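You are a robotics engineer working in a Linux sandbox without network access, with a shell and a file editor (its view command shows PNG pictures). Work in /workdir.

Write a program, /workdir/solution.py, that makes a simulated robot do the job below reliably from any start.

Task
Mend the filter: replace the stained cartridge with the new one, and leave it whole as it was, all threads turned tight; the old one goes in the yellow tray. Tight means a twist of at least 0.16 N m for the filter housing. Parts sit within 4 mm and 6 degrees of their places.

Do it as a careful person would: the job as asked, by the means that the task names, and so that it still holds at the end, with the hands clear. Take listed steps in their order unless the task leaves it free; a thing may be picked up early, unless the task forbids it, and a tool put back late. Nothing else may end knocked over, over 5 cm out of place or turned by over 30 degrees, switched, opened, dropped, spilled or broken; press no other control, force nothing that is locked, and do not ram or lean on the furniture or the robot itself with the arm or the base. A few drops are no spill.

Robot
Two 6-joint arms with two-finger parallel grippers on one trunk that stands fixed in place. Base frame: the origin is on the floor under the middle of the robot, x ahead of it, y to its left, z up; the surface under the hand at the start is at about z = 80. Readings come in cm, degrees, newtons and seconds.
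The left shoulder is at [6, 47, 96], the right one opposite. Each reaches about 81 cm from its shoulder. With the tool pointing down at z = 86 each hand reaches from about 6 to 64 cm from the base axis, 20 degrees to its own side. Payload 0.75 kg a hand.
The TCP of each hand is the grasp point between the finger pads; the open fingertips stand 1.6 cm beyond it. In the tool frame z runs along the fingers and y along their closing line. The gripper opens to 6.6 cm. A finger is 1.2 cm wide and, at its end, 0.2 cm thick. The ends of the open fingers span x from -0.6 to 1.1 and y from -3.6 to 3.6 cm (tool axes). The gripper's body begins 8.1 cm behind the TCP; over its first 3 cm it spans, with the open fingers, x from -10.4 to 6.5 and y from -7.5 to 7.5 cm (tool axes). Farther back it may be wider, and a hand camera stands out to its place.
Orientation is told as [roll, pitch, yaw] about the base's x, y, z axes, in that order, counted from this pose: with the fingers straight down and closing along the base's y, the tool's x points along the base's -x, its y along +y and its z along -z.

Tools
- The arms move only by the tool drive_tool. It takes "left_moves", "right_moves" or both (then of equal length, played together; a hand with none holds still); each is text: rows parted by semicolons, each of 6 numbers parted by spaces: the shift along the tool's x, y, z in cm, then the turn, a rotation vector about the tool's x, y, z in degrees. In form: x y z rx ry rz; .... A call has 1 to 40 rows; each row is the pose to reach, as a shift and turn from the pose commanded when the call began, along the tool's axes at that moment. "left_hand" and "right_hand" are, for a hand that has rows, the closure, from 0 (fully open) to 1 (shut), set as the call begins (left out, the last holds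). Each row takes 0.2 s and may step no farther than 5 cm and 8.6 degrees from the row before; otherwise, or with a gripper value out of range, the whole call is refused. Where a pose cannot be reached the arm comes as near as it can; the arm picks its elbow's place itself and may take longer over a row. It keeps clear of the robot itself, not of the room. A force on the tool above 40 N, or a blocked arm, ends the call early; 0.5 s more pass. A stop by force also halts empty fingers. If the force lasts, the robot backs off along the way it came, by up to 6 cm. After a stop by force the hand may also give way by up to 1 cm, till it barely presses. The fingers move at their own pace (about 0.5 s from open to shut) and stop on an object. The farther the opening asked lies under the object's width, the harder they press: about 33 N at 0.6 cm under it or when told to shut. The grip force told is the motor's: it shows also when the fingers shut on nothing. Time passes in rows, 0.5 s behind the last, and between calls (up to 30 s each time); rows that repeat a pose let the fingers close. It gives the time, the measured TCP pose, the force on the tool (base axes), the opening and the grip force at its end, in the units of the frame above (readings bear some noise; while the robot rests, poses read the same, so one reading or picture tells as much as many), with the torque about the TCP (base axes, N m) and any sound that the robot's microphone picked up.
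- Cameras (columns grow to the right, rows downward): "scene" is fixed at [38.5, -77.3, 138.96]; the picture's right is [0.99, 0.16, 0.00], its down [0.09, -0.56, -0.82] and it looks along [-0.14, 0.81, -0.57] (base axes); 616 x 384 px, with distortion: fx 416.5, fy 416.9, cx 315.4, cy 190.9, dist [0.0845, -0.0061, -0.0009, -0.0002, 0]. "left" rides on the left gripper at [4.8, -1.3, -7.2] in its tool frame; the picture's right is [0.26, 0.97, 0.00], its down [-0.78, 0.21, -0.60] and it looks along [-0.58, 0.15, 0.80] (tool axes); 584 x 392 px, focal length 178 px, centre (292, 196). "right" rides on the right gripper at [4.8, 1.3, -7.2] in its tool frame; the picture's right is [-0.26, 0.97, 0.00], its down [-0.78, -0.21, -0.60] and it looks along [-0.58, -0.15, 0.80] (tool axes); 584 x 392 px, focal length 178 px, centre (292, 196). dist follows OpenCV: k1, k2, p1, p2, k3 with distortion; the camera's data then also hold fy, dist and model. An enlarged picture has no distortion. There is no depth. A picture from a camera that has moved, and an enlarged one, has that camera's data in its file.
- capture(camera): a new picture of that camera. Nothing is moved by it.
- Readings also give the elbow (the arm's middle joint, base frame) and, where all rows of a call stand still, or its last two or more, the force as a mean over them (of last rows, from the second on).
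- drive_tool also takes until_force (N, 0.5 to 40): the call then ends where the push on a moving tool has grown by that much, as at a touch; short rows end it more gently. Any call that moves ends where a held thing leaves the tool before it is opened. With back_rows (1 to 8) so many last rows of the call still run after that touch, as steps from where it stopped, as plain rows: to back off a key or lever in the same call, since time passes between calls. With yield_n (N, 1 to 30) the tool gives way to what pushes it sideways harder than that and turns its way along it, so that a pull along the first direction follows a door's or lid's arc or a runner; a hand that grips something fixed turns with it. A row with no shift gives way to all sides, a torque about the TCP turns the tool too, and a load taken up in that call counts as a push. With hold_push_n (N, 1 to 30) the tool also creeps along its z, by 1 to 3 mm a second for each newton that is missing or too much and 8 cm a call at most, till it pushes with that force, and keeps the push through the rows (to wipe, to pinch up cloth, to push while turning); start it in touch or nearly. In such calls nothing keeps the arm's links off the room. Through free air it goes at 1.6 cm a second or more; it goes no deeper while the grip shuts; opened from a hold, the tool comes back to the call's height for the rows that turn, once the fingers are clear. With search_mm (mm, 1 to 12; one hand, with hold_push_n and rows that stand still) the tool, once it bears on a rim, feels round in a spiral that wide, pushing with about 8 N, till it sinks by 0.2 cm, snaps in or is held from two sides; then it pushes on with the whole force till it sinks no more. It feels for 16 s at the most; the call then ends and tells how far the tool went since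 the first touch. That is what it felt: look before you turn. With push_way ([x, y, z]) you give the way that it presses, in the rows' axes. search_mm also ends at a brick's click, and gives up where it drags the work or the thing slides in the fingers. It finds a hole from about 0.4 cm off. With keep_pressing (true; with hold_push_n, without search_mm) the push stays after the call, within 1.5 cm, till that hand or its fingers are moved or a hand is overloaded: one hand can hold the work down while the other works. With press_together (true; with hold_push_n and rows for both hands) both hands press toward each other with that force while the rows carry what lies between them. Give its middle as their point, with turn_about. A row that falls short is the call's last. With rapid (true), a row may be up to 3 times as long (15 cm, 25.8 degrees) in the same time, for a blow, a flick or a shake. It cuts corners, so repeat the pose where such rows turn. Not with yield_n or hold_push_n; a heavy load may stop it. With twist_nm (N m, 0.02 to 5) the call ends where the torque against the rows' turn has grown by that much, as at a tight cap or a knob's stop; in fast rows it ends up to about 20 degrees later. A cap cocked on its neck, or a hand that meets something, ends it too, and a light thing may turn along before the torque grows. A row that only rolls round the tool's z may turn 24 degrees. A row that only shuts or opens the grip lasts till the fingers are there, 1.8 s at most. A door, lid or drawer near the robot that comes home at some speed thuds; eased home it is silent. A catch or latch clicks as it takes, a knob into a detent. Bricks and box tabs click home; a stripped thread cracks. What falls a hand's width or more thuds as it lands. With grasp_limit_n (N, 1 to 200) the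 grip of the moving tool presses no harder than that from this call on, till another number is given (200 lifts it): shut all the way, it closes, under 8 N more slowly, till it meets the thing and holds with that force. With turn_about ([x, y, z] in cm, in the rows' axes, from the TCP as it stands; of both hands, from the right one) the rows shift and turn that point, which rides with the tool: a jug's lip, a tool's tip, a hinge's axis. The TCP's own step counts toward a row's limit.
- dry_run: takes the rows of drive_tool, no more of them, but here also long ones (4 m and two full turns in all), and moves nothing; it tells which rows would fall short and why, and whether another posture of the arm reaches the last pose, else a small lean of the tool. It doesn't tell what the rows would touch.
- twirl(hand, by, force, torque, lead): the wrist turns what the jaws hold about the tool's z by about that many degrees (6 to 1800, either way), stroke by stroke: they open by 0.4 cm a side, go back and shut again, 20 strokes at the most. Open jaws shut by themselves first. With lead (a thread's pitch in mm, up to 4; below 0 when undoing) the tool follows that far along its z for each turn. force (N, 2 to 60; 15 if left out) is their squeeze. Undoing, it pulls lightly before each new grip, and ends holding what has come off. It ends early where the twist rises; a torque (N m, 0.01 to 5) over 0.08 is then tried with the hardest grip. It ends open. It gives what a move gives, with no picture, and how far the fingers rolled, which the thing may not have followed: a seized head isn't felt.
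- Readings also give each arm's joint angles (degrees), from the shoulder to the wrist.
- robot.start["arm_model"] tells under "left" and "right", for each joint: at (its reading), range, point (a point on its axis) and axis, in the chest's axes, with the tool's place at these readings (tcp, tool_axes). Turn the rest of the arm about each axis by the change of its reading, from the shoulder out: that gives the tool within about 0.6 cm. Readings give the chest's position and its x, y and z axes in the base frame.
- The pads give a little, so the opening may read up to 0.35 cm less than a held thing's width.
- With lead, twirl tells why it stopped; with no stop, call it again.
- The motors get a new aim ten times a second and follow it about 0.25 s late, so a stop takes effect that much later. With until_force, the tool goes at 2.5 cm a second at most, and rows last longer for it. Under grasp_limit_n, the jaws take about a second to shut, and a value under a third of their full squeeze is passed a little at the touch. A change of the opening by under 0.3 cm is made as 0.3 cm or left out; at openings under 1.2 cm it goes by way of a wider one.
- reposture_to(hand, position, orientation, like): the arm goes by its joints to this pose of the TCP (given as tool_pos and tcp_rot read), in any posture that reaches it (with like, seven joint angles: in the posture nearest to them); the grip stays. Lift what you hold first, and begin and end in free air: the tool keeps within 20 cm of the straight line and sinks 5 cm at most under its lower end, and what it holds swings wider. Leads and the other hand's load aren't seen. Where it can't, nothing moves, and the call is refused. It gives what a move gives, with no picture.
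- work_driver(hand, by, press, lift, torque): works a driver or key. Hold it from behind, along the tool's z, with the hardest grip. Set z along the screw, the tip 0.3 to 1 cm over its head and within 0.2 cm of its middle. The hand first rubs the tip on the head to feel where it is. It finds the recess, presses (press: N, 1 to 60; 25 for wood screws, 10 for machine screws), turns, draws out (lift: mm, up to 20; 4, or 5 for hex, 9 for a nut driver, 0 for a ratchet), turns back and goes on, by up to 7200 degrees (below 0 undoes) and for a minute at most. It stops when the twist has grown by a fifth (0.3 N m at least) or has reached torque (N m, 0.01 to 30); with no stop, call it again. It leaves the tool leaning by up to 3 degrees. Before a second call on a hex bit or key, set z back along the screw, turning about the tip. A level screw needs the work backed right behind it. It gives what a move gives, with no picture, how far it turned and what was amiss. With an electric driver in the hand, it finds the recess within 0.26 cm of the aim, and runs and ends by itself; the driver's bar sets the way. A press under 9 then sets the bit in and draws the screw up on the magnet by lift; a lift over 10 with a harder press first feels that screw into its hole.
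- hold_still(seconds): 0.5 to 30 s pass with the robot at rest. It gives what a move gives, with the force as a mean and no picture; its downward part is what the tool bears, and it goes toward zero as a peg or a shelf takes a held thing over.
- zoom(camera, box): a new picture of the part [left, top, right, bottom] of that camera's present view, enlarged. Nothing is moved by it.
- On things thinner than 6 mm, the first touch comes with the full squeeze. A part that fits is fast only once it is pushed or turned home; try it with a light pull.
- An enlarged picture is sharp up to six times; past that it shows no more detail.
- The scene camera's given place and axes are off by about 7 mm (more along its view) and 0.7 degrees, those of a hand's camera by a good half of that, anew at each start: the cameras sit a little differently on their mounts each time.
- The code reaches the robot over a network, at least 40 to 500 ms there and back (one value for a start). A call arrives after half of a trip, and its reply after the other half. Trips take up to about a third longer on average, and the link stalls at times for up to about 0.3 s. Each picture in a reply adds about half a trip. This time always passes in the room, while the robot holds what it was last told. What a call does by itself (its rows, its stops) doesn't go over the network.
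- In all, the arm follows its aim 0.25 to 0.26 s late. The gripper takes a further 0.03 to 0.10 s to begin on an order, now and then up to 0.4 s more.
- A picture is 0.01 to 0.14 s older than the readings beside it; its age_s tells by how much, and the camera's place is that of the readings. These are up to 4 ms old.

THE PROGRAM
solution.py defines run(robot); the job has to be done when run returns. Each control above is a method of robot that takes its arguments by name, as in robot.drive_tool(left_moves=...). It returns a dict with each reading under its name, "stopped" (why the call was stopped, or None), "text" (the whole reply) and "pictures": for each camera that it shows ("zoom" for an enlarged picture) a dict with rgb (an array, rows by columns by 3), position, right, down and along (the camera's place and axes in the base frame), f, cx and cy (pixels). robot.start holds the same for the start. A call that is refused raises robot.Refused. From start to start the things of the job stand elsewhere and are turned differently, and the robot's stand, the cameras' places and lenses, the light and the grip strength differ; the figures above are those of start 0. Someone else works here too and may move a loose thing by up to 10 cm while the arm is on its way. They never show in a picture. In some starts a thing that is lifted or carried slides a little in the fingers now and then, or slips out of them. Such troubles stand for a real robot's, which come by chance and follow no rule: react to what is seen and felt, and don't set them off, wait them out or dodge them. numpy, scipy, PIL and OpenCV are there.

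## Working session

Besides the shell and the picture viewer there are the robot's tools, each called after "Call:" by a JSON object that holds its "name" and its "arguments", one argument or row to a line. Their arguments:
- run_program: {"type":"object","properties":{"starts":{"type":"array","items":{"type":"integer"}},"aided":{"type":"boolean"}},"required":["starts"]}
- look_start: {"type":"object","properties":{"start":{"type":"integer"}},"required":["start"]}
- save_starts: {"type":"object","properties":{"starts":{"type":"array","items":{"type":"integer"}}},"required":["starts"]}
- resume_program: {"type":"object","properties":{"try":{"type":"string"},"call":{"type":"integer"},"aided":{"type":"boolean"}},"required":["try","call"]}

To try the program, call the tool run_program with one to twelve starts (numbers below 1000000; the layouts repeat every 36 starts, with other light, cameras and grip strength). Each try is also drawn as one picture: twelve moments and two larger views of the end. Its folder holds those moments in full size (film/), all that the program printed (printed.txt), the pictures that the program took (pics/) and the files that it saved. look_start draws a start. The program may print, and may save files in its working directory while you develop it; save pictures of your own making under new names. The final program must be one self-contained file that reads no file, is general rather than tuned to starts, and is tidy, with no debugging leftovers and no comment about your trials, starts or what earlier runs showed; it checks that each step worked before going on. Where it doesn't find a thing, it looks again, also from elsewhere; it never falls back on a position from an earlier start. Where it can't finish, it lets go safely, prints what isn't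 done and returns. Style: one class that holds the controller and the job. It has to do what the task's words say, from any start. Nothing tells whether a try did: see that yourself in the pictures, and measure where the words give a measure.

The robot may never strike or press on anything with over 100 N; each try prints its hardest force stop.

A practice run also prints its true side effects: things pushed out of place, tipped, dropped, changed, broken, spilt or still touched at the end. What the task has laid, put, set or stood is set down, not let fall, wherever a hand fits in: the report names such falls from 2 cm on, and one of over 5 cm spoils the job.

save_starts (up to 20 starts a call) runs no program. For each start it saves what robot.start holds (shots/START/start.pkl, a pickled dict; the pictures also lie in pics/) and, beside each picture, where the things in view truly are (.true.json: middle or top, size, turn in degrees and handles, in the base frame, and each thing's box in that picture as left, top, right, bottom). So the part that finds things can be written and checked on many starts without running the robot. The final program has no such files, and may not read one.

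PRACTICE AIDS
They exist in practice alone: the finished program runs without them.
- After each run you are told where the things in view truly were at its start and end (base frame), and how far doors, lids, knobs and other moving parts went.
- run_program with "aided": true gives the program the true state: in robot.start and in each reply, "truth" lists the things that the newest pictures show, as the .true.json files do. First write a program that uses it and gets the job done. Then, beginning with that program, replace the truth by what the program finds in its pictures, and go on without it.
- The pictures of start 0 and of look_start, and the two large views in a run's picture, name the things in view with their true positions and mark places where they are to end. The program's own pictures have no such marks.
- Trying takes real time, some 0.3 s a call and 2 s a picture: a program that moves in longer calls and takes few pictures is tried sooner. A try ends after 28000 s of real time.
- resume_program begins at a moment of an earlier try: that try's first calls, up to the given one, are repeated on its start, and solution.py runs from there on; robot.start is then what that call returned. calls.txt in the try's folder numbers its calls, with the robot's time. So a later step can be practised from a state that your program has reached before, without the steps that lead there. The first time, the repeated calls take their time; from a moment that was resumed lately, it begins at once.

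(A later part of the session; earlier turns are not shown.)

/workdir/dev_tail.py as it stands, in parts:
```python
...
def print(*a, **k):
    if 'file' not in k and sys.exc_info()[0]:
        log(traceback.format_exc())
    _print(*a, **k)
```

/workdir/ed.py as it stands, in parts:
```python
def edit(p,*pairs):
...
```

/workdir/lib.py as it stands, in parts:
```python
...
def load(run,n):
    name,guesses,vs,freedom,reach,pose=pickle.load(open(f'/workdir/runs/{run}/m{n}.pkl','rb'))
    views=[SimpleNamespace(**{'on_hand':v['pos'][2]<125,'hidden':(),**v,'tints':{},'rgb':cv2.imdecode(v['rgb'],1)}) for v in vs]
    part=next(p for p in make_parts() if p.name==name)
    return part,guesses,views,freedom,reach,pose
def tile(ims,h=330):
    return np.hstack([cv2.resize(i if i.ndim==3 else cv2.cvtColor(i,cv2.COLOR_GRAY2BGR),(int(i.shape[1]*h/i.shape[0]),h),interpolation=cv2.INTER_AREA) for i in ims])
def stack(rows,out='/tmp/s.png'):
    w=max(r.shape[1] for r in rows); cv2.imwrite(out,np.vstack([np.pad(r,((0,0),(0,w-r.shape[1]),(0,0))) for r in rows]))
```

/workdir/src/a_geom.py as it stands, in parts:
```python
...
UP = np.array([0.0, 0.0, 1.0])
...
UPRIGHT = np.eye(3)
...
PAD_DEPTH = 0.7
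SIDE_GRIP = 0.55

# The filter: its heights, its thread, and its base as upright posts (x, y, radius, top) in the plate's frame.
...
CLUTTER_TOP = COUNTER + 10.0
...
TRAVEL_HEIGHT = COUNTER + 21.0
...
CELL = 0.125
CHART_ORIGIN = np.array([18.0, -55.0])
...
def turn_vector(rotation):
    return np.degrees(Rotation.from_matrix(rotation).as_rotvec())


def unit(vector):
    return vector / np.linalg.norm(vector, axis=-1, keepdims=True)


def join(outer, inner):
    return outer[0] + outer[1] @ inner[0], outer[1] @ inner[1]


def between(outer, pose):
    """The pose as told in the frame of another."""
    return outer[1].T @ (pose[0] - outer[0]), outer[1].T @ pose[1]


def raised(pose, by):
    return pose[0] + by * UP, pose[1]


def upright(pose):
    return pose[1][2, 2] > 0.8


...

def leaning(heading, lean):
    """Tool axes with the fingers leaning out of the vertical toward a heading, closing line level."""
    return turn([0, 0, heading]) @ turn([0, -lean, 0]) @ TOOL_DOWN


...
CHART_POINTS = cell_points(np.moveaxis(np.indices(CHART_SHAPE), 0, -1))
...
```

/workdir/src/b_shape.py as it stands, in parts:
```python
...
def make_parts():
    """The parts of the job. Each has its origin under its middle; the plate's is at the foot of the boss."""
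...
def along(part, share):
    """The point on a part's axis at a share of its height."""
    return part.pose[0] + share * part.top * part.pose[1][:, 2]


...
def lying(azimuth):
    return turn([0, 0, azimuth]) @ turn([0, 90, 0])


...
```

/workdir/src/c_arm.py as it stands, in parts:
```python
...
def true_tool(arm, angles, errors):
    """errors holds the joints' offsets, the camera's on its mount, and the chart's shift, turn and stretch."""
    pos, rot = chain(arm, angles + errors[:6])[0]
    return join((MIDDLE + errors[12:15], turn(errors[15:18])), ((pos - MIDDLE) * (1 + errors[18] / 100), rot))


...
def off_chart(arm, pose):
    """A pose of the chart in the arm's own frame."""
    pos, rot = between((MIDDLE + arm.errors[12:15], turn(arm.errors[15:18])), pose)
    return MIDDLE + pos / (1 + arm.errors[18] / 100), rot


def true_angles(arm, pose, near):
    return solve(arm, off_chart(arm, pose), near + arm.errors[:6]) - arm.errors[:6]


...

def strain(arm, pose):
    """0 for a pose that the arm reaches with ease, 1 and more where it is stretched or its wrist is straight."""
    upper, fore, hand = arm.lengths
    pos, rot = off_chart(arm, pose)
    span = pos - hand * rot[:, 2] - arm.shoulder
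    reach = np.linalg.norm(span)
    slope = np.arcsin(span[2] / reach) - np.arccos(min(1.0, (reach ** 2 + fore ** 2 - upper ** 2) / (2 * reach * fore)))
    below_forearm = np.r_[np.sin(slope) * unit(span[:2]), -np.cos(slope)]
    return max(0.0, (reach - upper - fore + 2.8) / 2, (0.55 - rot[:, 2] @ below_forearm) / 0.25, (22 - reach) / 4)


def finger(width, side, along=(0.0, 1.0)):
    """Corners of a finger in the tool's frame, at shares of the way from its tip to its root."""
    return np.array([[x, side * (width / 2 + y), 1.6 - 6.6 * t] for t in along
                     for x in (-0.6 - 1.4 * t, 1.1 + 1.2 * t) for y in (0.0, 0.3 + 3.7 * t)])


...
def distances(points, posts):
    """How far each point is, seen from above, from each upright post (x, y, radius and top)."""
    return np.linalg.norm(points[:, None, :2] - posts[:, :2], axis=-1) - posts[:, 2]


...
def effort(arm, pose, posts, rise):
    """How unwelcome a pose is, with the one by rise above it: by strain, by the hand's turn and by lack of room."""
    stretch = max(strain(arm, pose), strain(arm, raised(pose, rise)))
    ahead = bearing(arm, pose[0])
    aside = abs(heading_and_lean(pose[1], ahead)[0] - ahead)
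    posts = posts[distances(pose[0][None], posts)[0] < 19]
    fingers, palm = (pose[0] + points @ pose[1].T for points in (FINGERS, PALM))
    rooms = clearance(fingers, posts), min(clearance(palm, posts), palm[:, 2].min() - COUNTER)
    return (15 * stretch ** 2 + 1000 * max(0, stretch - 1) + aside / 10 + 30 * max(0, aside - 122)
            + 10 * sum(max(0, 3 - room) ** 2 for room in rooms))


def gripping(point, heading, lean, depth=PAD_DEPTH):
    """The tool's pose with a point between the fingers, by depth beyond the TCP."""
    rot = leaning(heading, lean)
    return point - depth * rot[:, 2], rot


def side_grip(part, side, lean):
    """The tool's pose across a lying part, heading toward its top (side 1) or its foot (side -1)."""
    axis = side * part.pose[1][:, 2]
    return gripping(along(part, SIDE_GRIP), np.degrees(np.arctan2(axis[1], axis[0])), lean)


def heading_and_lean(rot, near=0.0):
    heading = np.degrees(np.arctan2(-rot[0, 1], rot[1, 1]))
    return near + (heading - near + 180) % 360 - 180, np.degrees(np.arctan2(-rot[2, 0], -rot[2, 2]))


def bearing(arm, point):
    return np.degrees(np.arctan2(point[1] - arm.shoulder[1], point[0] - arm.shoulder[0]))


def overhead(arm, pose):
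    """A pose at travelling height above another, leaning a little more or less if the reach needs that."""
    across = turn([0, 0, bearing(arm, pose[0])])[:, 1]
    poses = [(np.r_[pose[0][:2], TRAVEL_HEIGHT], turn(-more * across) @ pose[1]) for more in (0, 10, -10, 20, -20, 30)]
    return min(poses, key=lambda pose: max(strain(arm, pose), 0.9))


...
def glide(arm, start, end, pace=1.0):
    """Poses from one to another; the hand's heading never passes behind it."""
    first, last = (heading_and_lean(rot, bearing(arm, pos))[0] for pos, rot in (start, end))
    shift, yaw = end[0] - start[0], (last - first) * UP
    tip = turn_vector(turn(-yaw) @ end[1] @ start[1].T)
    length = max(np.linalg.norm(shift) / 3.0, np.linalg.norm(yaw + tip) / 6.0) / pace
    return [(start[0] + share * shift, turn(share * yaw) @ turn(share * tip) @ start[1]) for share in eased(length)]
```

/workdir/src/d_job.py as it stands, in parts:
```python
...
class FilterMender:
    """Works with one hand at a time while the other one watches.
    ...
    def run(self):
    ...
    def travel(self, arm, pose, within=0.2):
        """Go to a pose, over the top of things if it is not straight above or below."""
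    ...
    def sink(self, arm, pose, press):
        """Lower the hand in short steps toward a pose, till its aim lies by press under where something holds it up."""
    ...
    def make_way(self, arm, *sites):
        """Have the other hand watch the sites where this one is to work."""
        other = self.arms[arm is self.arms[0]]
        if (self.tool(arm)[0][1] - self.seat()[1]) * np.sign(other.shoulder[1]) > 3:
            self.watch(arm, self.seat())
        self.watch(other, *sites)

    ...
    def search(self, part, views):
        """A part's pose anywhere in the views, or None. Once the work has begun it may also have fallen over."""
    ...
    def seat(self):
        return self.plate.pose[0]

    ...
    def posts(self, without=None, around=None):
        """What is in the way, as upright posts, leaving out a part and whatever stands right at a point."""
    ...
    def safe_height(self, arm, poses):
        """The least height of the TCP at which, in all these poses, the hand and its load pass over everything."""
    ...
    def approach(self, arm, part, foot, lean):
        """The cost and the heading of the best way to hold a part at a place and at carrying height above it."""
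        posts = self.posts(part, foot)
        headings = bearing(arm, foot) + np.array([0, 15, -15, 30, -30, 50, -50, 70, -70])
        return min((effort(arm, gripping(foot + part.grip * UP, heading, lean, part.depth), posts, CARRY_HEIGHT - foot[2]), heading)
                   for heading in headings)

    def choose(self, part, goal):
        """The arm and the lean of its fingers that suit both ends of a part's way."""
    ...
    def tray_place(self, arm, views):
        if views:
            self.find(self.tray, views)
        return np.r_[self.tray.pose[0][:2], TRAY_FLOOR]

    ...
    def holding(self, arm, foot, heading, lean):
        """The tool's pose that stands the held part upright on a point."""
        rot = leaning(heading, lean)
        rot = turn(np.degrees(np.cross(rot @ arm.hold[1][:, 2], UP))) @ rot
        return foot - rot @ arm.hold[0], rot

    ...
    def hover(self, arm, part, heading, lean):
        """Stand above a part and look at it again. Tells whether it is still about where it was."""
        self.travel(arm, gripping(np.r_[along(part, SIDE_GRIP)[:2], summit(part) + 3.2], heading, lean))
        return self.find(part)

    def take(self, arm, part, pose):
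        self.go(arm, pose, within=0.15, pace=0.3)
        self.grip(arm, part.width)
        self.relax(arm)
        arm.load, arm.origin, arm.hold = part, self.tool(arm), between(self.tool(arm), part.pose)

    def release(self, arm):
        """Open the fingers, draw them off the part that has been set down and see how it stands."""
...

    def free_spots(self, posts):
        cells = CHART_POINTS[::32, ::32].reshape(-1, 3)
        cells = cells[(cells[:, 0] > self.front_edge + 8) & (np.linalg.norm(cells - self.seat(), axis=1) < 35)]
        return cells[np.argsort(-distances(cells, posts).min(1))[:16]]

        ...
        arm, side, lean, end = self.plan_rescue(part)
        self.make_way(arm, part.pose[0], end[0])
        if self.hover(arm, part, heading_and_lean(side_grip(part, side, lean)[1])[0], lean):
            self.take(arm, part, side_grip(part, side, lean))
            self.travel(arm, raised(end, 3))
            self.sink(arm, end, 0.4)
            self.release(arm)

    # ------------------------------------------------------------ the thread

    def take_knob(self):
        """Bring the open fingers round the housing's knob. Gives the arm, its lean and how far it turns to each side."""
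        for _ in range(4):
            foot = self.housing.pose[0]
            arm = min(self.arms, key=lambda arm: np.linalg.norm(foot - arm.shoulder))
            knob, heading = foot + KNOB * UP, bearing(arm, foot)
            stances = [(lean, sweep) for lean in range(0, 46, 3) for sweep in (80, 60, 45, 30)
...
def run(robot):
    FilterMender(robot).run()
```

View /workdir/runs/025_start0/film.png

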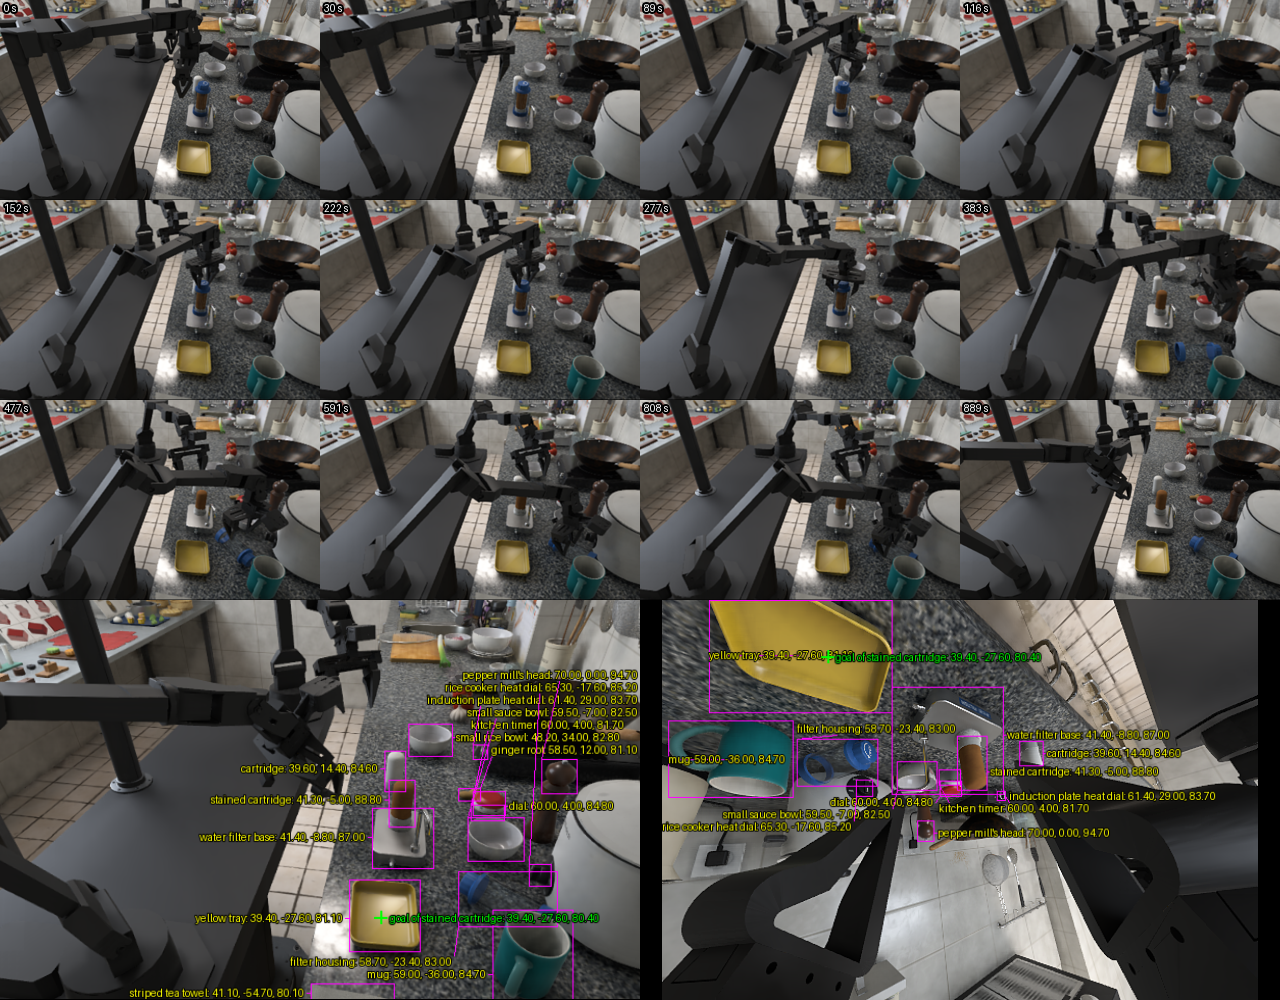

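```bash
cd /workdir && cat t_resc.py lib.py; ls runs/025_start0/*.pkl | grep state; python3 -c "
import pickle,numpy as np
np.set_printoptions(precision=2,suppress=True,linewidth=200)
s=pickle.load(open('shots/0/start.pkl','rb'))
m=s['arm_model']['right']
for k,v in m.items(): print(k,np.array(v).tolist())
"
```

```text
exec(open('/workdir/lib.py').read()); exec(open('/workdir/src/d_job.py').read())
import re,os
def job(run,k):
    fs=sorted(glob.glob(f'{run}/state*.pkl'),key=lambda f:int(re.search(r'state(\d+)',f)[1]))
    J=FilterMender.__new__(FilterMender); J.__dict__.update(pickle.load(open(fs[1],'rb')))
    for name,p in zip(('housing','old','new','tray','boss','plate'),make_parts()):
        p.pose=getattr(J,name).pose; setattr(J,name,p)
    self=J; J.clutter=np.zeros((0,4))
    width = self.bare.mean(1)
    self.front_edge = CHART_ORIGIN[0] + CELL * np.argmax(width > 0.3 * width.max())
    cells = CHART_POINTS[::16, ::16][self.bare[::16, ::16] == 0]
    cells = cells[(cells[:, 0] > self.front_edge + 3) & (distances(cells, self.posts()).min(1) > 3.5)]
    self.clutter = np.c_[cells[:, :2], np.tile([1.0, CLUTTER_TOP], (len(cells), 1))]
    return J
def follow(arm,poses,stat):
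    for a,b in zip(poses,poses[1:]):
        for p in glide(arm,a,b,0.5):
            arm.angles=true_angles(arm,p,arm.angles); t=true_tool(arm,arm.angles,arm.errors)
            stat.append(np.r_[arm.angles,np.linalg.norm(t[0]-p[0])])
if __name__=='__main__':
  rng=np.random.default_rng(int(sys.argv[2]) if len(sys.argv)>2 else 0)
  for run in sorted(glob.glob('runs/'+sys.argv[1])):
    J=job(run,0); out=[]; print(os.path.basename(run),J.seat(),'edge',J.front_edge-J.seat()[0],len(J.clutter))
    for part,goal in ((J.housing,J.parking_place),(J.old,J.tray_place),(J.new,J.cartridge_seat),(J.housing,J.housing_seat)):
        arm,lean=J.choose(part,goal); g=goal(arm,None); a=[J.approach(arm,part,f,lean) for f in (part.pose[0],g)]
        s=gripping(part.pose[0]+part.grip*UP,a[0][1],lean,part.depth); arm.load,arm.hold=part,between(s,part.pose); e=J.holding(arm,g,a[1][1],lean)
        hs=[J.safe_height(arm,ps)-(s[0]-part.pose[0])[2]-80 for ps in ([s],glide(arm,s,e),[e])]; arm.load=None
        line='  %s %s%d(%+d,%+d|%d) %s h%s'%(part.name[:3],arm.hand[0],lean,a[0][1]-bearing(arm,part.pose[0]),a[1][1]-bearing(arm,g),a[0][0]+a[1][0],(g-J.seat())[:2].round(),np.round(hs,1))
        start=part.pose
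        for trial in range(2):
            while True:
                m=start[0]+rng.random()*(g-start[0])+rng.normal(0,5,3); m[2]=80+part.radius; R=lying(rng.random()*360)
                part.pose=m-R[:,2]*part.top/2,R
                ends=np.array([along(part,k) for k in (0.1,.5,.9)])
                if distances(ends,J.posts(part)).min()>part.radius-1 and m[0]>J.front_edge+2: break
            line+=' | %s'%(m-J.seat())[:2].round()
            for stage in range(4):
                try: arm,side,lean,end=J.plan_rescue(part)
                except RuntimeError: line+=' FAIL'; break
                s=side_grip(part,side,lean); hold=between(s,part.pose); P=J.posts(part)
                site=part.pose[0]; wy=site[:2]-arm.shoulder[:2]; w=gripping(np.r_[arm.shoulder[:2]+unit(wy)*max(np.linalg.norm(wy)-20,22),TRAVEL_HEIGHT],bearing(arm,site),35)
                arm.angles=true_angles(arm,w,np.array([-45*np.sign(arm.shoulder[1])*0+arm.at[0],*arm.at[1:]])); st=[]
                up=lambda p:overhead(arm,p)
                follow(arm,[w,up(s),s,raised(s,8),raised(end,8),end,up(end),w],st); st=np.array(st)
                part.pose=join(end,hold)
                line+=' %s%+d/%d c%d,%d p%d r%d,%d e%.1f'%(arm.hand[0],side,lean,effort(arm,s,P,10),effort(arm,end,P,10),st[:,4].min(),np.abs(st[:,3]).max(),np.abs(st[:,5]).max(),st[:,6].max())
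                if upright(part.pose) or part is J.old: break
        print(line); part.pose=g,UPRIGHT
import sys,pickle,time,glob
for _f in sorted(glob.glob('/workdir/src/[a-c]_*.py')): exec(open(_f).read())
np.set_printoptions(precision=2,suppress=True,linewidth=200)
def draw(v,parts,k=1):
    im=cv2.resize(v.rgb[:,:,::-1],None,fx=k,fy=k,interpolation=cv2.INTER_CUBIC)
    for part,pose in parts:
        pts,n=outline(part.pieces,pose,v)
        for p in project(v,pose[0]+pts@pose[1].T): cv2.circle(im,tuple(np.round((p+.5)*k-.5).astype(int)),1,(0,0,255),-1)
    return im
def load(run,n):
    name,guesses,vs,freedom,reach,pose=pickle.load(open(f'/workdir/runs/{run}/m{n}.pkl','rb'))
    views=[SimpleNamespace(**{'on_hand':v['pos'][2]<125,'hidden':(),**v,'tints':{},'rgb':cv2.imdecode(v['rgb'],1)}) for v in vs]
    part=next(p for p in make_parts() if p.name==name)
    return part,guesses,views,freedom,reach,pose
def tile(ims,h=330):
    return np.hstack([cv2.resize(i if i.ndim==3 else cv2.cvtColor(i,cv2.COLOR_GRAY2BGR),(int(i.shape[1]*h/i.shape[0]),h),interpolation=cv2.INTER_AREA) for i in ims])
def stack(rows,out='/tmp/s.png'):
    w=max(r.shape[1] for r in rows); cv2.imwrite(out,np.vstack([np.pad(r,((0,0),(0,w-r.shape[1]),(0,0))) for r in rows]))
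runs/025_start0/state116.pkl
runs/025_start0/state174.pkl
runs/025_start0/state193.pkl
runs/025_start0/state212.pkl
runs/025_start0/state254.pkl
runs/025_start0/state292.pkl
runs/025_start0/state31.pkl
runs/025_start0/state323.pkl
runs/025_start0/state351.pkl
runs/025_start0/state375.pkl
runs/025_start0/state400.pkl
runs/025_start0/state425.pkl
runs/025_start0/state452.pkl
runs/025_start0/state476.pkl
at [39.77, 4.24, 0.0, 86.63, 0.01, 90.42, 39.59]
range [[-175.0, 175.0], [-104.0, 70.0], [0.0, 0.0], [2.0, 178.0], [-175.0, 175.0], [-105.0, 126.0], [-175.0, 175.0]]
point [[6.0, -47.0, -4.81], [6.0, -47.0, 0.0], [6.0, -47.0, 0.0], [12.27, -41.78, 29.48], [27.64, -28.99, 29.17], [35.33, -22.6, 29.02], [35.14, -22.75, 18.55]]
axis [[0.0, 0.0, 1.0], [-0.6396, 0.7687, 0.0], [0.0, 0.0, 0.0], [-0.6396, 0.7687, 0.0], [0.7686, 0.6396, -0.0152], [-0.6396, 0.7687, 0.0002], [-0.0174, -0.0143, -0.9997]]
slides [False, False, False, False, False, False, False]
tcp [34.99, -22.88, 9.05]
tool_axes [[-0.9999, -0.0021, 0.0166], [-0.0023, 0.9999, -0.0142], [-0.0166, -0.0143, -0.9998]]
```

```bash
cd /workdir && cat > t_map.py <<'EOF'
exec(open('/workdir/lib.py').read()); exec(open('/workdir/src/d_job.py').read())
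import json
ims=[]
for f in sys.argv[1:]:
    J=FilterMender.__new__(FilterMender); J.__dict__.update(pickle.load(open(f,'rb')))
    im=cv2.cvtColor(np.clip(J.bare*20+(J.bare>0)*60,0,255).astype(np.uint8),cv2.COLOR_GRAY2BGR)
    px=lambda p:tuple(int(v) for v in ((np.array(p[:2])-CHART_ORIGIN)/CELL)[::-1])
    for p in J.posts(): cv2.circle(im,px(p),int(p[2]/CELL),(0,int(min(255,(p[3]-80)*11)),255),1)
    for x in range(20,80,10):
        for y in range(-50,60,10): cv2.drawMarker(im,px((x,y)),(255,255,0),0,5)
    ims.append(im[::-1,::-1])
stack(ims)
EOF
python3 t_map.py runs/025_start0/state292.pkl; python3 - <<'EOF'
import json,glob
for s in (0,1,2,3,7,11,20,29):
    try: t=json.load(open(glob.glob(f'/workdir/shots/{s}/pics/*scene*.true.json')[0]))
    except Exception as e: print(s,e); continue
    t=t if isinstance(t,list) else t.get('things',t)
    print(s,'; '.join(f"{x['name'][:14]} {(x.get('centre') or x.get('top'))}" for x in t if x['name'] not in('scrap','stained cartridge','water filter base')))
EOF
```

```text
0 cartridge [39.6, 14.4, 84.6]; filter housing [41.5, -5.0, 90.0]; yellow tray [40.0, -27.5, 81.1]; mug [59.0, -36.0, 84.7]; rice cooker he [64.3, -18.8, 85.2]; small sauce bo [59.5, -7.0, 82.5]; dial [60.0, 4.0, 84.8]; ginger root [58.5, 12.0, 81.1]; small rice bow [48.2, 34.0, 82.8]; kitchen timer [60.0, 4.0, 81.7]; striped tea to [41.1, -54.7, 80.1]; rice cooker li [77.3, -20.2, 101.5]; pepper mill's  [70.0, 0.0, 94.7]
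1 cartridge [34.3, 11.6, 84.6]; filter housing [36.5, -5.0, 90.0]; yellow tray [35.0, -27.5, 81.1]; mug [54.0, -36.0, 84.7]; rice cooker he [59.3, -18.8, 85.2]; dial [55.0, 4.0, 84.8]; rice cooker li [72.3, -20.2, 101.5]; ginger root [53.5, 12.0, 81.1]; kitchen timer [55.0, 4.0, 81.7]; small rice bow [43.2, 34.0, 82.8]; small sauce bo [54.5, -7.0, 82.5]; striped tea to [36.1, -54.7, 80.1]; kettle lid [70.4, -51.6, 101.5]
2 cartridge [33.5, 29.4, 84.6]; filter housing [36.5, 10.0, 90.0]; yellow tray [35.0, -12.5, 81.1]; small rice bow [43.2, 49.0, 82.8]; induction plat [56.4, 44.0, 83.7]; ginger root [53.5, 27.0, 81.1]; dial [55.0, 19.0, 84.8]; kitchen timer [55.0, 19.0, 81.7]; pepper mill's  [65.0, 15.0, 94.7]; mug [54.0, -21.0, 84.7]; pepper mill [65.0, 15.0, 86.1]; rice cooker he [59.3, -3.8, 85.2]; small sauce bo [54.5, 8.0, 82.5]
3 cartridge [38.3, 29.8, 84.6]; filter housing [36.5, 10.0, 90.0]; yellow tray [35.0, -12.5, 81.1]; dial [55.0, 19.0, 84.8]; small rice bow [43.2, 49.0, 82.8]; ginger root [53.5, 27.0, 81.1]; pepper mill's  [65.0, 15.0, 94.7]; induction plat [56.4, 44.0, 83.7]; kitchen timer [55.0, 19.0, 81.7]; mug [54.0, -21.0, 84.7]; rice cooker he [59.3, -3.8, 85.2]; small sauce bo [54.5, 8.0, 82.5]; pepper mill [65.0, 15.0, 86.1]
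7 cartridge [41.1, 20.2, 84.6]; filter housing [36.5, 0.0, 90.0]; yellow tray [35.0, -22.5, 81.1]; dial [55.0, 9.0, 84.8]; ginger root [53.5, 17.0, 81.1]; kitchen timer [55.0, 9.0, 81.7]; mug [54.0, -31.0, 84.7]; rice cooker he [59.3, -13.8, 85.2]; small rice bow [43.2, 39.0, 82.8]; pepper mill's  [65.0, 5.0, 94.7]; small sauce bo [54.5, -2.0, 82.5]; induction plat [56.4, 34.0, 83.7]; pepper mill [65.0, 5.0, 86.1]
11 cartridge [43.6, 9.5, 84.6]; filter housing [36.5, -5.0, 90.0]; yellow tray [35.0, -27.5, 81.1]; dial [55.0, 4.0, 84.8]; kitchen timer [55.0, 4.0, 81.7]; ginger root [53.5, 12.0, 81.1]; rice cooker he [59.3, -18.8, 85.2]; small sauce bo [54.5, -7.0, 82.5]; mug [54.0, -36.0, 84.7]; pepper mill's  [65.0, 0.0, 94.7]; small rice bow [43.2, 34.0, 82.8]; rice cooker li [72.3, -20.1, 101.5]; induction plat [56.4, 29.0, 83.7]
20 cartridge [35.5, 17.6, 84.6]; filter housing [41.5, 5.0, 90.0]; yellow tray [40.0, -17.5, 81.1]; dial [60.0, 14.0, 84.8]; ginger root [58.5, 22.0, 81.1]; kitchen timer [60.0, 14.0, 81.7]; small rice bow [48.2, 44.0, 82.8]; pepper mill's  [70.0, 10.0, 94.7]; small sauce bo [59.5, 3.0, 82.5]; induction plat [61.4, 39.0, 83.7]; pepper mill [70.0, 10.0, 86.1]; rice cooker he [64.3, -8.8, 85.2]; mug [59.0, -26.0, 84.7]
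29 cartridge [35.1, 12.6, 84.6]; filter housing [36.5, -5.0, 90.0]; yellow tray [35.0, -27.5, 81.1]; rice cooker he [59.3, -18.8, 85.2]; mug [54.0, -36.0, 84.7]; dial [55.0, 4.0, 84.8]; small sauce bo [54.5, -7.0, 82.5]; kitchen timer [55.0, 4.0, 81.7]; ginger root [53.5, 12.0, 81.1]; rice cooker li [72.3, -20.2, 101.5]; pepper mill's  [65.0, 0.0, 94.7]; small rice bow [43.2, 34.0, 82.8]; rice cooker [72.3, -20.2, 89.5]
```

View /tmp/s.png

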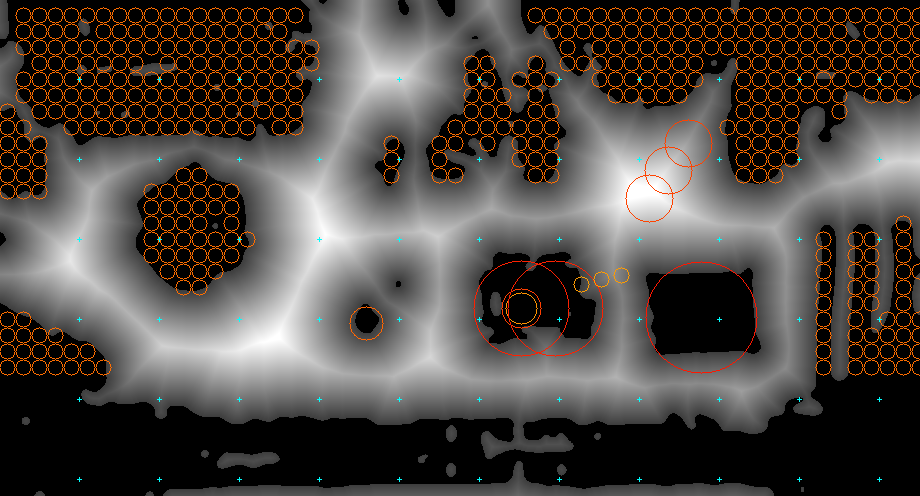

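```bash
cd /workdir && cat ed.py && mkdir -p old/src_025 && cp src/* old/src_025/ && cat > /tmp/e.py <<'EOF'
import sys; sys.path.insert(0,'/workdir')
from ed import edit
edit('src/c_arm.py',
(("def strain(arm, pose):","def finger("),'''def strain(arm, pose):
    """0 for a pose that the arm reaches with ease, 1 and more where it is stretched or its wrist straight or overbent."""
    upper, fore, hand = arm.lengths
    pos, rot = off_chart(arm, pose)
    span = pos - hand * rot[:, 2] - arm.shoulder
    reach = np.linalg.norm(span)
    slope = np.arcsin(span[2] / reach) - np.arccos(min(1.0, (reach ** 2 + fore ** 2 - upper ** 2) / (2 * reach * fore)))
    outward = rot[:2, 2] @ unit(span[:2])
    ahead, below = np.cos(slope) * outward + np.sin(slope) * rot[2, 2], np.sin(slope) * outward - np.cos(slope) * rot[2, 2]
    return max(0.0, (reach - upper - fore + 2.8) / 2, (22 - reach) / 4, (0.55 - below) / 0.25, (-0.3 - ahead) / 0.2)


'''),
("+ 10 * sum(max(0, 3 - room) ** 2 for room in rooms))","+ sum(10 * max(0, 3 - room) ** 2 + 100 * max(0, -room) for room in rooms))"),
(("def side_grip(","def heading_and_lean"),'''def side_grip(part, pose, side, lean):
    """The tool's pose across a part that lies in a pose, heading toward its top (side 1) or its foot (side -1)."""
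    axis = pose[1][:, 2]
    return gripping(pose[0] + SIDE_GRIP * part.top * axis, np.degrees(np.arctan2(side * axis[1], side * axis[0])), lean)


'''))
edit('src/d_job.py',
("np.tile([1.0, CLUTTER_TOP]","np.tile([2.5, CLUTTER_TOP]"),
(("    def free_spots(","    # ------------------------------------------------------------ the thread"),'''    def rescue_effort(self, arm, pose, posts):
        """As effort, but better not over the clutter at all, for its height is only a guess."""
        cost = effort(arm, pose, posts, 8)
        return cost if cost > HOPELESS else cost + effort(arm, pose, self.clutter + [0, 0, 0, 12], 8) / 6

    def standing_ends(self, part, spots, posts):
        """For each grip that can stand a lying part up, the cost and the tool's pose of the best place to do so."""
        ends = {}
        for grip in product((0, 1), SIDE_GRIPS[:4]):
            arm, (side, lean) = self.arms[grip[0]], grip[1]
            poses = [gripping(spot + SIDE_GRIP * part.top * UP, bearing(arm, spot) + aside, lean + 90 * side)
                     for spot in spots for aside in (-120, -100, -80, -55, -30, 0, 30, 55, 80, 100, 120)]
            ends[grip] = cheapest((self.rescue_effort(arm, pose, posts), pose) for pose in poses)
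        return ends

    def better_places(self, part, spots, posts, ends):
        """Poses in which a part could lie, each with the cost of standing it up from there."""
        places = []
        for spot, azimuth in product(spots, range(0, 360, 30)):
            pose = spot + part.radius * UP - SIDE_GRIP * part.top * lying(azimuth)[:, 2], lying(azimuth)
            if distances(pose[0] + np.outer([0.1, 0.9], part.top * pose[1][:, 2]), posts).min() > part.radius:
                cost = min(ends[k, grip][0] + self.rescue_effort(self.arms[k], side_grip(part, pose, *grip), posts)
                           for k, grip in ends if ends[k, grip][0] < HOPELESS)
                places.append((cost, pose))
        return [place for place in places if place[0] < HOPELESS]

    def plan_rescue(self, part):
        """The arm, its grip and its last pose that best stand a lying part up, or else lay it down to suit that.

        The stained cartridge is simply laid in the tray."""
        posts, ends = self.posts(part), {}
        if part is self.old:
            middle, posts = self.tray_place(None, None) + part.radius * UP, self.posts(part, self.tray.pose[0])
            axes = [lying(turn_vector(self.tray.pose[1])[2] + yaw) for yaw in (-25, 0, 25, 155, 180, 205)]
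            places = [(0, (middle - SIDE_GRIP * part.top * rot[:, 2], rot)) for rot in axes]
        else:
            spots = CHART_POINTS[::32, ::32].reshape(-1, 3)
            spots = spots[(spots[:, 0] > self.front_edge + 8) & (np.linalg.norm(spots - self.seat(), axis=1) < 35)]
            spots = spots[distances(spots, posts).min(1) > part.radius + 1.5]
            ends = self.standing_ends(part, spots, posts)
            places = self.better_places(part, spots, posts, ends)
        ways, tilt = [], np.degrees(np.arcsin(part.pose[1][2, 2]))
        for k, (side, lean) in product((0, 1), SIDE_GRIPS):
            arm, start = self.arms[k], side_grip(part, part.pose, side, lean + side * tilt)
            cost = self.rescue_effort(arm, start, self.posts(part))
            if cost < HOPELESS:
                lays = [(60 + later + self.rescue_effort(arm, end, posts), end)
                        for later, pose in places for end in [side_grip(part, pose, side, lean)]]
                for more, end in (cheapest(lays), ends.get((k, (side, lean)), (np.inf, None))):
                    if more < HOPELESS and max(strain(arm, raised(pose, 12)) for pose in glide(arm, start, end)) < 1.2:
                        ways.append((cost + more, (arm, side, lean + side * tilt, end)))
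        if not ways:
            raise RuntimeError(f'the {part.name} has fallen out of reach')
        return cheapest(ways)[1]

    def rescue(self, part):
        """Lay the stained cartridge in the tray, or bring another part a step nearer to standing on the counter."""
        arm, side, lean, end = self.plan_rescue(part)
        self.make_way(arm, part.pose[0], end[0])
        if self.hover(arm, part, heading_and_lean(side_grip(part, part.pose, side, lean)[1])[0], lean):
            self.take(arm, part, side_grip(part, part.pose, side, lean))
            self.travel(arm, raised(end, 3))
            self.sink(arm, end, 0.4)
            self.release(arm)

'''))
edit('src/a_geom.py',
("SIDE_GRIP = 0.55\n","""HOPELESS = 500

# A lying part is taken at a share of its length, with a grip (side, lean); the first four can stand it up.
SIDE_GRIP = 0.55
SIDE_GRIPS = [(1, -35), (1, -22), (-1, 45), (-1, 25), (1, 0), (-1, 0), (1, 25), (1, 45)]
"""),
("def leaning(","""def cheapest(ways):
    return min(ways, key=lambda way: way[0], default=(np.inf, None))


def leaning("""))
EOF
python3 /tmp/e.py && cat > t_resc.py <<'EOF'
exec(open('/workdir/lib.py').read()); exec(open('/workdir/src/d_job.py').read())
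import re,os
from multiprocessing import Pool
def job(run,k):
    fs=sorted(glob.glob(f'{run}/state*.pkl'),key=lambda f:int(re.search(r'state(\d+)',f)[1]))
    J=FilterMender.__new__(FilterMender); J.__dict__.update(pickle.load(open(fs[1],'rb')))
    for name,p in zip(('housing','old','new','tray','boss','plate'),make_parts()):
        p.pose=getattr(J,name).pose; setattr(J,name,p)
    self=J; J.clutter=np.zeros((0,4))
    width = self.bare.mean(1)
    self.front_edge = CHART_ORIGIN[0] + CELL * np.argmax(width > 0.3 * width.max())
    cells = CHART_POINTS[::16, ::16][self.bare[::16, ::16] == 0]
    cells = cells[(cells[:, 0] > self.front_edge + 3) & (distances(cells, self.posts()).min(1) > 3.5)]
    self.clutter = np.c_[cells[:, :2], np.tile([2.5, CLUTTER_TOP], (len(cells), 1))]
    return J
def follow(arm,poses,stat):
    for a,b in zip(poses,poses[1:]):
        for p in glide(arm,a,b,0.5):
            arm.angles=true_angles(arm,p,arm.angles); t=true_tool(arm,arm.angles,arm.errors)
            stat.append(np.r_[arm.angles,np.linalg.norm(t[0]-p[0])])
def one(run):
    rng=np.random.default_rng([int(sys.argv[2]),int(run.split('start')[1])])
    J=job(run,0); out=['%s %s edge %.1f'%(os.path.basename(run),J.seat()[:2].round(),J.front_edge-J.seat()[0])]
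    for part,goal in ((J.housing,J.parking_place),(J.old,J.tray_place),(J.new,J.cartridge_seat),(J.housing,J.housing_seat)):
        arm,lean=J.choose(part,goal); g=goal(arm,None); a=[J.approach(arm,part,f,lean) for f in (part.pose[0],g)]
        s=gripping(part.pose[0]+part.grip*UP,a[0][1],lean,part.depth); arm.load,arm.hold=part,between(s,part.pose); e=J.holding(arm,g,a[1][1],lean)
        hs=[J.safe_height(arm,ps)-(s[0]-part.pose[0])[2]-80 for ps in ([s],glide(arm,s,e),[e])]; arm.load=None
        line='  %s %s%d(%+d,%+d|%d) %s h%s'%(part.name[:3],arm.hand[0],lean,a[0][1]-bearing(arm,part.pose[0]),a[1][1]-bearing(arm,g),a[0][0]+a[1][0],(g-J.seat())[:2].round(),np.round(hs).astype(int))
        start=part.pose
        for trial in range(int(sys.argv[3])):
            while True:
                m=start[0]+rng.random()*(g-start[0])+rng.normal(0,5,3); m[2]=80+part.radius; R=lying(rng.random()*360)
                part.pose=m-R[:,2]*part.top/2,R
                ends=np.array([along(part,k) for k in (0.1,.5,.9)])
                if distances(ends,J.posts(part)).min()>part.radius-0.5 and m[0]>J.front_edge+2: break
            line+=' | %s'%(m-J.seat())[:2].round()
            for stage in range(4):
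                t=time.process_time()
                try: arm,side,lean,end=J.plan_rescue(part)
                except RuntimeError: line+=' FAIL'; break
                t=time.process_time()-t
                s=side_grip(part,part.pose,side,lean); hold=between(s,part.pose); P=J.posts(part)
                site=part.pose[0]; wy=site[:2]-arm.shoulder[:2]; w=gripping(np.r_[arm.shoulder[:2]+unit(wy)*max(np.linalg.norm(wy)-20,22),TRAVEL_HEIGHT],bearing(arm,site),35)
                arm.angles=true_angles(arm,w,arm.at); st=[]
                up=lambda p:overhead(arm,p)
                follow(arm,[w,up(s),s,raised(s,8),raised(end,8),end,up(end),w],st); st=np.array(st)
                part.pose=join(end,hold)
                bad=st[:,4].min()<12 or st[:,4].max()>124 or np.abs(st[:,[3,5]]).max()>172 or st[:,6].max()>0.3
                line+=' %s%+d/%d c%d,%d'%(arm.hand[0],side,lean,effort(arm,s,P,8),effort(arm,end,P,8))+(' BAD p%d,%d r%d,%d e%.1f'%(st[:,4].min(),st[:,4].max(),np.abs(st[:,3]).max(),np.abs(st[:,5]).max(),st[:,6].max()) if bad else '')
                if upright(part.pose) or part is J.old: break
        out.append(line); part.pose=g,UPRIGHT
    return '\n'.join(out)+' t%.0f'%t
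if __name__=='__main__':
    with Pool(os.cpu_count()) as p:
        for o in p.imap(one,sorted(glob.glob('runs/'+sys.argv[1]))): print(o)
EOF
nproc; time OMP_NUM_THREADS=1 python3 t_resc.py '023_start*' 0 2
```

```text
def edit(p,*pairs):
    p='/workdir/'+p
    s=open(p).read()
    for a,b in pairs:
        if isinstance(a,tuple):
            i=s.index(a[0]); j=s.index(a[1],i) if a[1] else len(s); s=s[:i]+b+s[j:]
        else:
            assert s.count(a)==1,(a,s.count(a)); s=s.replace(a,b)
    open(p,'w').write(s)
2
023_start1 [36. -5.] edge -12.3
  hou r5(+15,-50|14) [ 11. -19.] h[16 17  3] | [ 13. -17.] FAIL | [ 16. -23.] FAIL
  sta r10(+30,+0|9) [ -1. -22.] h[ 7 15  3] | [ -4. -11.] r+1/-21 c386,273 | [  9. -12.] FAIL
  new l20(+0,+0|1) [0. 0.] h[4 8 8] | [-3. 13.] l+1/-21 c28,14 | [-7. 13.] l-1/0 c3,7 l-1/45 c7,5
  hou r5(-50,+15|13) [0. 0.] h[ 4 17 16] | [ 10. -11.] r-1/24 c174,12 l+1/-22 c13,9 | [ 11. -18.] r+1/25 c99,12 l-1/45 c9,5 t2
023_start12 [42. 10.] edge -13.3
  hou l5(+0,+0|1) [-4. 29.] h[16 16  3] | [-2. 11.] l-1/24 c74,51 | [ 0. 27.] l-1/24 c173,51
  sta l45(-70,+15|18) [ -1. -23.] h[ 7 15  3] | [ -9. -12.] r-1/24 c18,293 | [10. -6.] FAIL
  new l10(+50,+0|28) [0. 0.] h[13 13  8] | [ 4. 23.] FAIL | [ 3. 12.] l+1/-21 c64,38
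  hou l5(+0,+0|1) [0. 0.] h[ 4 16 16] | [-4. 26.] l+1/25 c7,15 l-1/45 c8,7 | [-11.  12.] l-1/24 c8,18 t1
023_start16 [46. -5.] edge -12.6
  hou l40(+0,+70|16) [-3. 26.] h[16 16  3] | [ 2. 15.] l+1/-21 c26,10 | [-1. 22.] l+1/0 c7,2 l+1/-22 c7,10
  sta r30(-50,-50|12) [ -1. -23.] h[ 7 15  3] | [ 13. -14.] r-1/24 c186,274 | [  9. -12.] r-1/24 c412,274
  new l35(+50,+0|6) [0. 0.] h[4 8 8] | [-9. 13.] l+1/-34 c195,12 | [-4. 12.] l+1/0 c31,27 l+1/-22 c25,23
  hou l45(+70,+0|7) [0. 0.] h[ 4 16 16] | [-1. 22.] l-1/24 c4,18 | [ 1. 18.] l-1/44 c59,7 t2
023_start23 [41.  5.] edge -12.4
  hou l15(+0,+15|3) [-3. 37.] h[16 16 12] | [ 4. 16.] l-1/24 c93,26 | [ 0. 19.] l-1/24 c429,26
  sta r45(-50,-70|12) [ -1. -23.] h[ 7 15  3] | [  4. -15.] r-1/0 c361,239 | [ -9. -12.] r+1/25 c33,278
  new l10(+50,+0|13) [0. 0.] h[13 13  8] | [ 7. 19.] l+1/25 c20,8 l+1/-35 c12,8 | [-8. 21.] l-1/44 c8,5
  hou l15(+15,+0|3) [0. 0.] h[12 16 16] | [-2. 26.] l-1/24 c118,18 | [-3. 36.] l+1/0 c323,3 l+1/-22 c2,8 t1
023_start24 [42. 10.] edge -12.2
  hou l5(+0,+0|3) [ 6. 13.] h[16 16  3] | [4. 8.] l+1/25 c375,75 l-1/45 c26,16 | [ 0. 14.] l-1/24 c97,48
  sta l45(+50,+15|20) [ -2. -22.] h[ 7 15  3] | [ -6. -14.] r+1/25 c219,293 | [10.  1.] FAIL
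  new l0(+70,+0|8) [0. 0.] h[4 9 8] | [-10.  10.] l-1/0 c0,49 l+1/-35 c14,8 | [-8.  7.] l+1/-21 c108,13
  hou l5(+0,+0|3) [0. 0.] h[ 4 16 16] | [ 1. 14.] l-1/44 c8,5 | [4. 9.] l+1/25 c122,9 l+1/-22 c3,8 t2
023_start3 [36. 10.] edge -12.0
  hou l0(+0,+50|5) [10. 10.] h[16 16  3] | [11. 12.] FAIL | [0. 9.] l+1/-21 c421,69
  sta l40(+50,+15|19) [ -1. -23.] h[ 7 15  3] | [ -3. -32.] FAIL | [-9. -9.] r+1/25 c90,309
  new l15(+0,+0|1) [0. 0.] h[ 4 10  8] | [ 4. 13.] l-1/44 c480,10 | [-1. 30.] FAIL
  hou l0(+50,+0|4) [0. 0.] h[ 4 16 16] | [ 8. 10.] l-1/0 c213,6 l+1/-22 c11,8 | [10.  8.] l+1/0 c354,5 l+1/-22 c6,8 t2
023_start30 [46. 10.] edge -12.6
  hou l15(+0,+0|0) [-3. 29.] h[16 16  3] | [ 0. 24.] l+1/-21 c169,10 | [ 4. 13.] l-1/24 c273,26
  sta l50(+50,+15|29) [ -1. -23.] h[ 7 15  3] | [ 10. -11.] l+1/45 c311,334 | [9. 6.] FAIL
  new l10(+30,+0|6) [0. 0.] h[4 8 8] | [-6. 14.] l+1/-34 c13,11 | [-2.  8.] l-1/44 c365,11
  hou l15(+0,+0|0) [0. 0.] h[ 4 16 16] | [ 3. 21.] l-1/24 c6,18 | [-10.  30.] l+1/25 c7,7 l+1/-22 c3,9 t2
023_start33 [36.  5.] edge -12.1
  hou l5(+0,+0|0) [-2. 25.] h[16 16  3] | [-2. 28.] l+1/-21 c40,8 | [-5. 25.] l+1/0 c7,14 l+1/-22 c17,8
  sta r35(-50,-70|21) [ -1. -23.] h[ 9 15  3] | [ 13. -21.] r-1/24 c150,283 | [ 10. -10.] r+1/25 c398,283
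  new l0(-15,+0|1) [0. 0.] h[4 8 8] | [ 6. 10.] l+1/0 c87,4 l+1/-22 c59,44 | [-9. 10.] l-1/0 c3,52 l+1/-22 c50,44
  hou l5(+0,+0|1) [0. 0.] h[ 4 16 16] | [ 7. 21.] l+1/0 c90,0 l+1/-22 c0,8 | [-5. 16.] l+1/0 c14,0 l+1/-22 c0,8 t2
real	1m12.515s
user	2m10.098s
sys	0m0.485s
```

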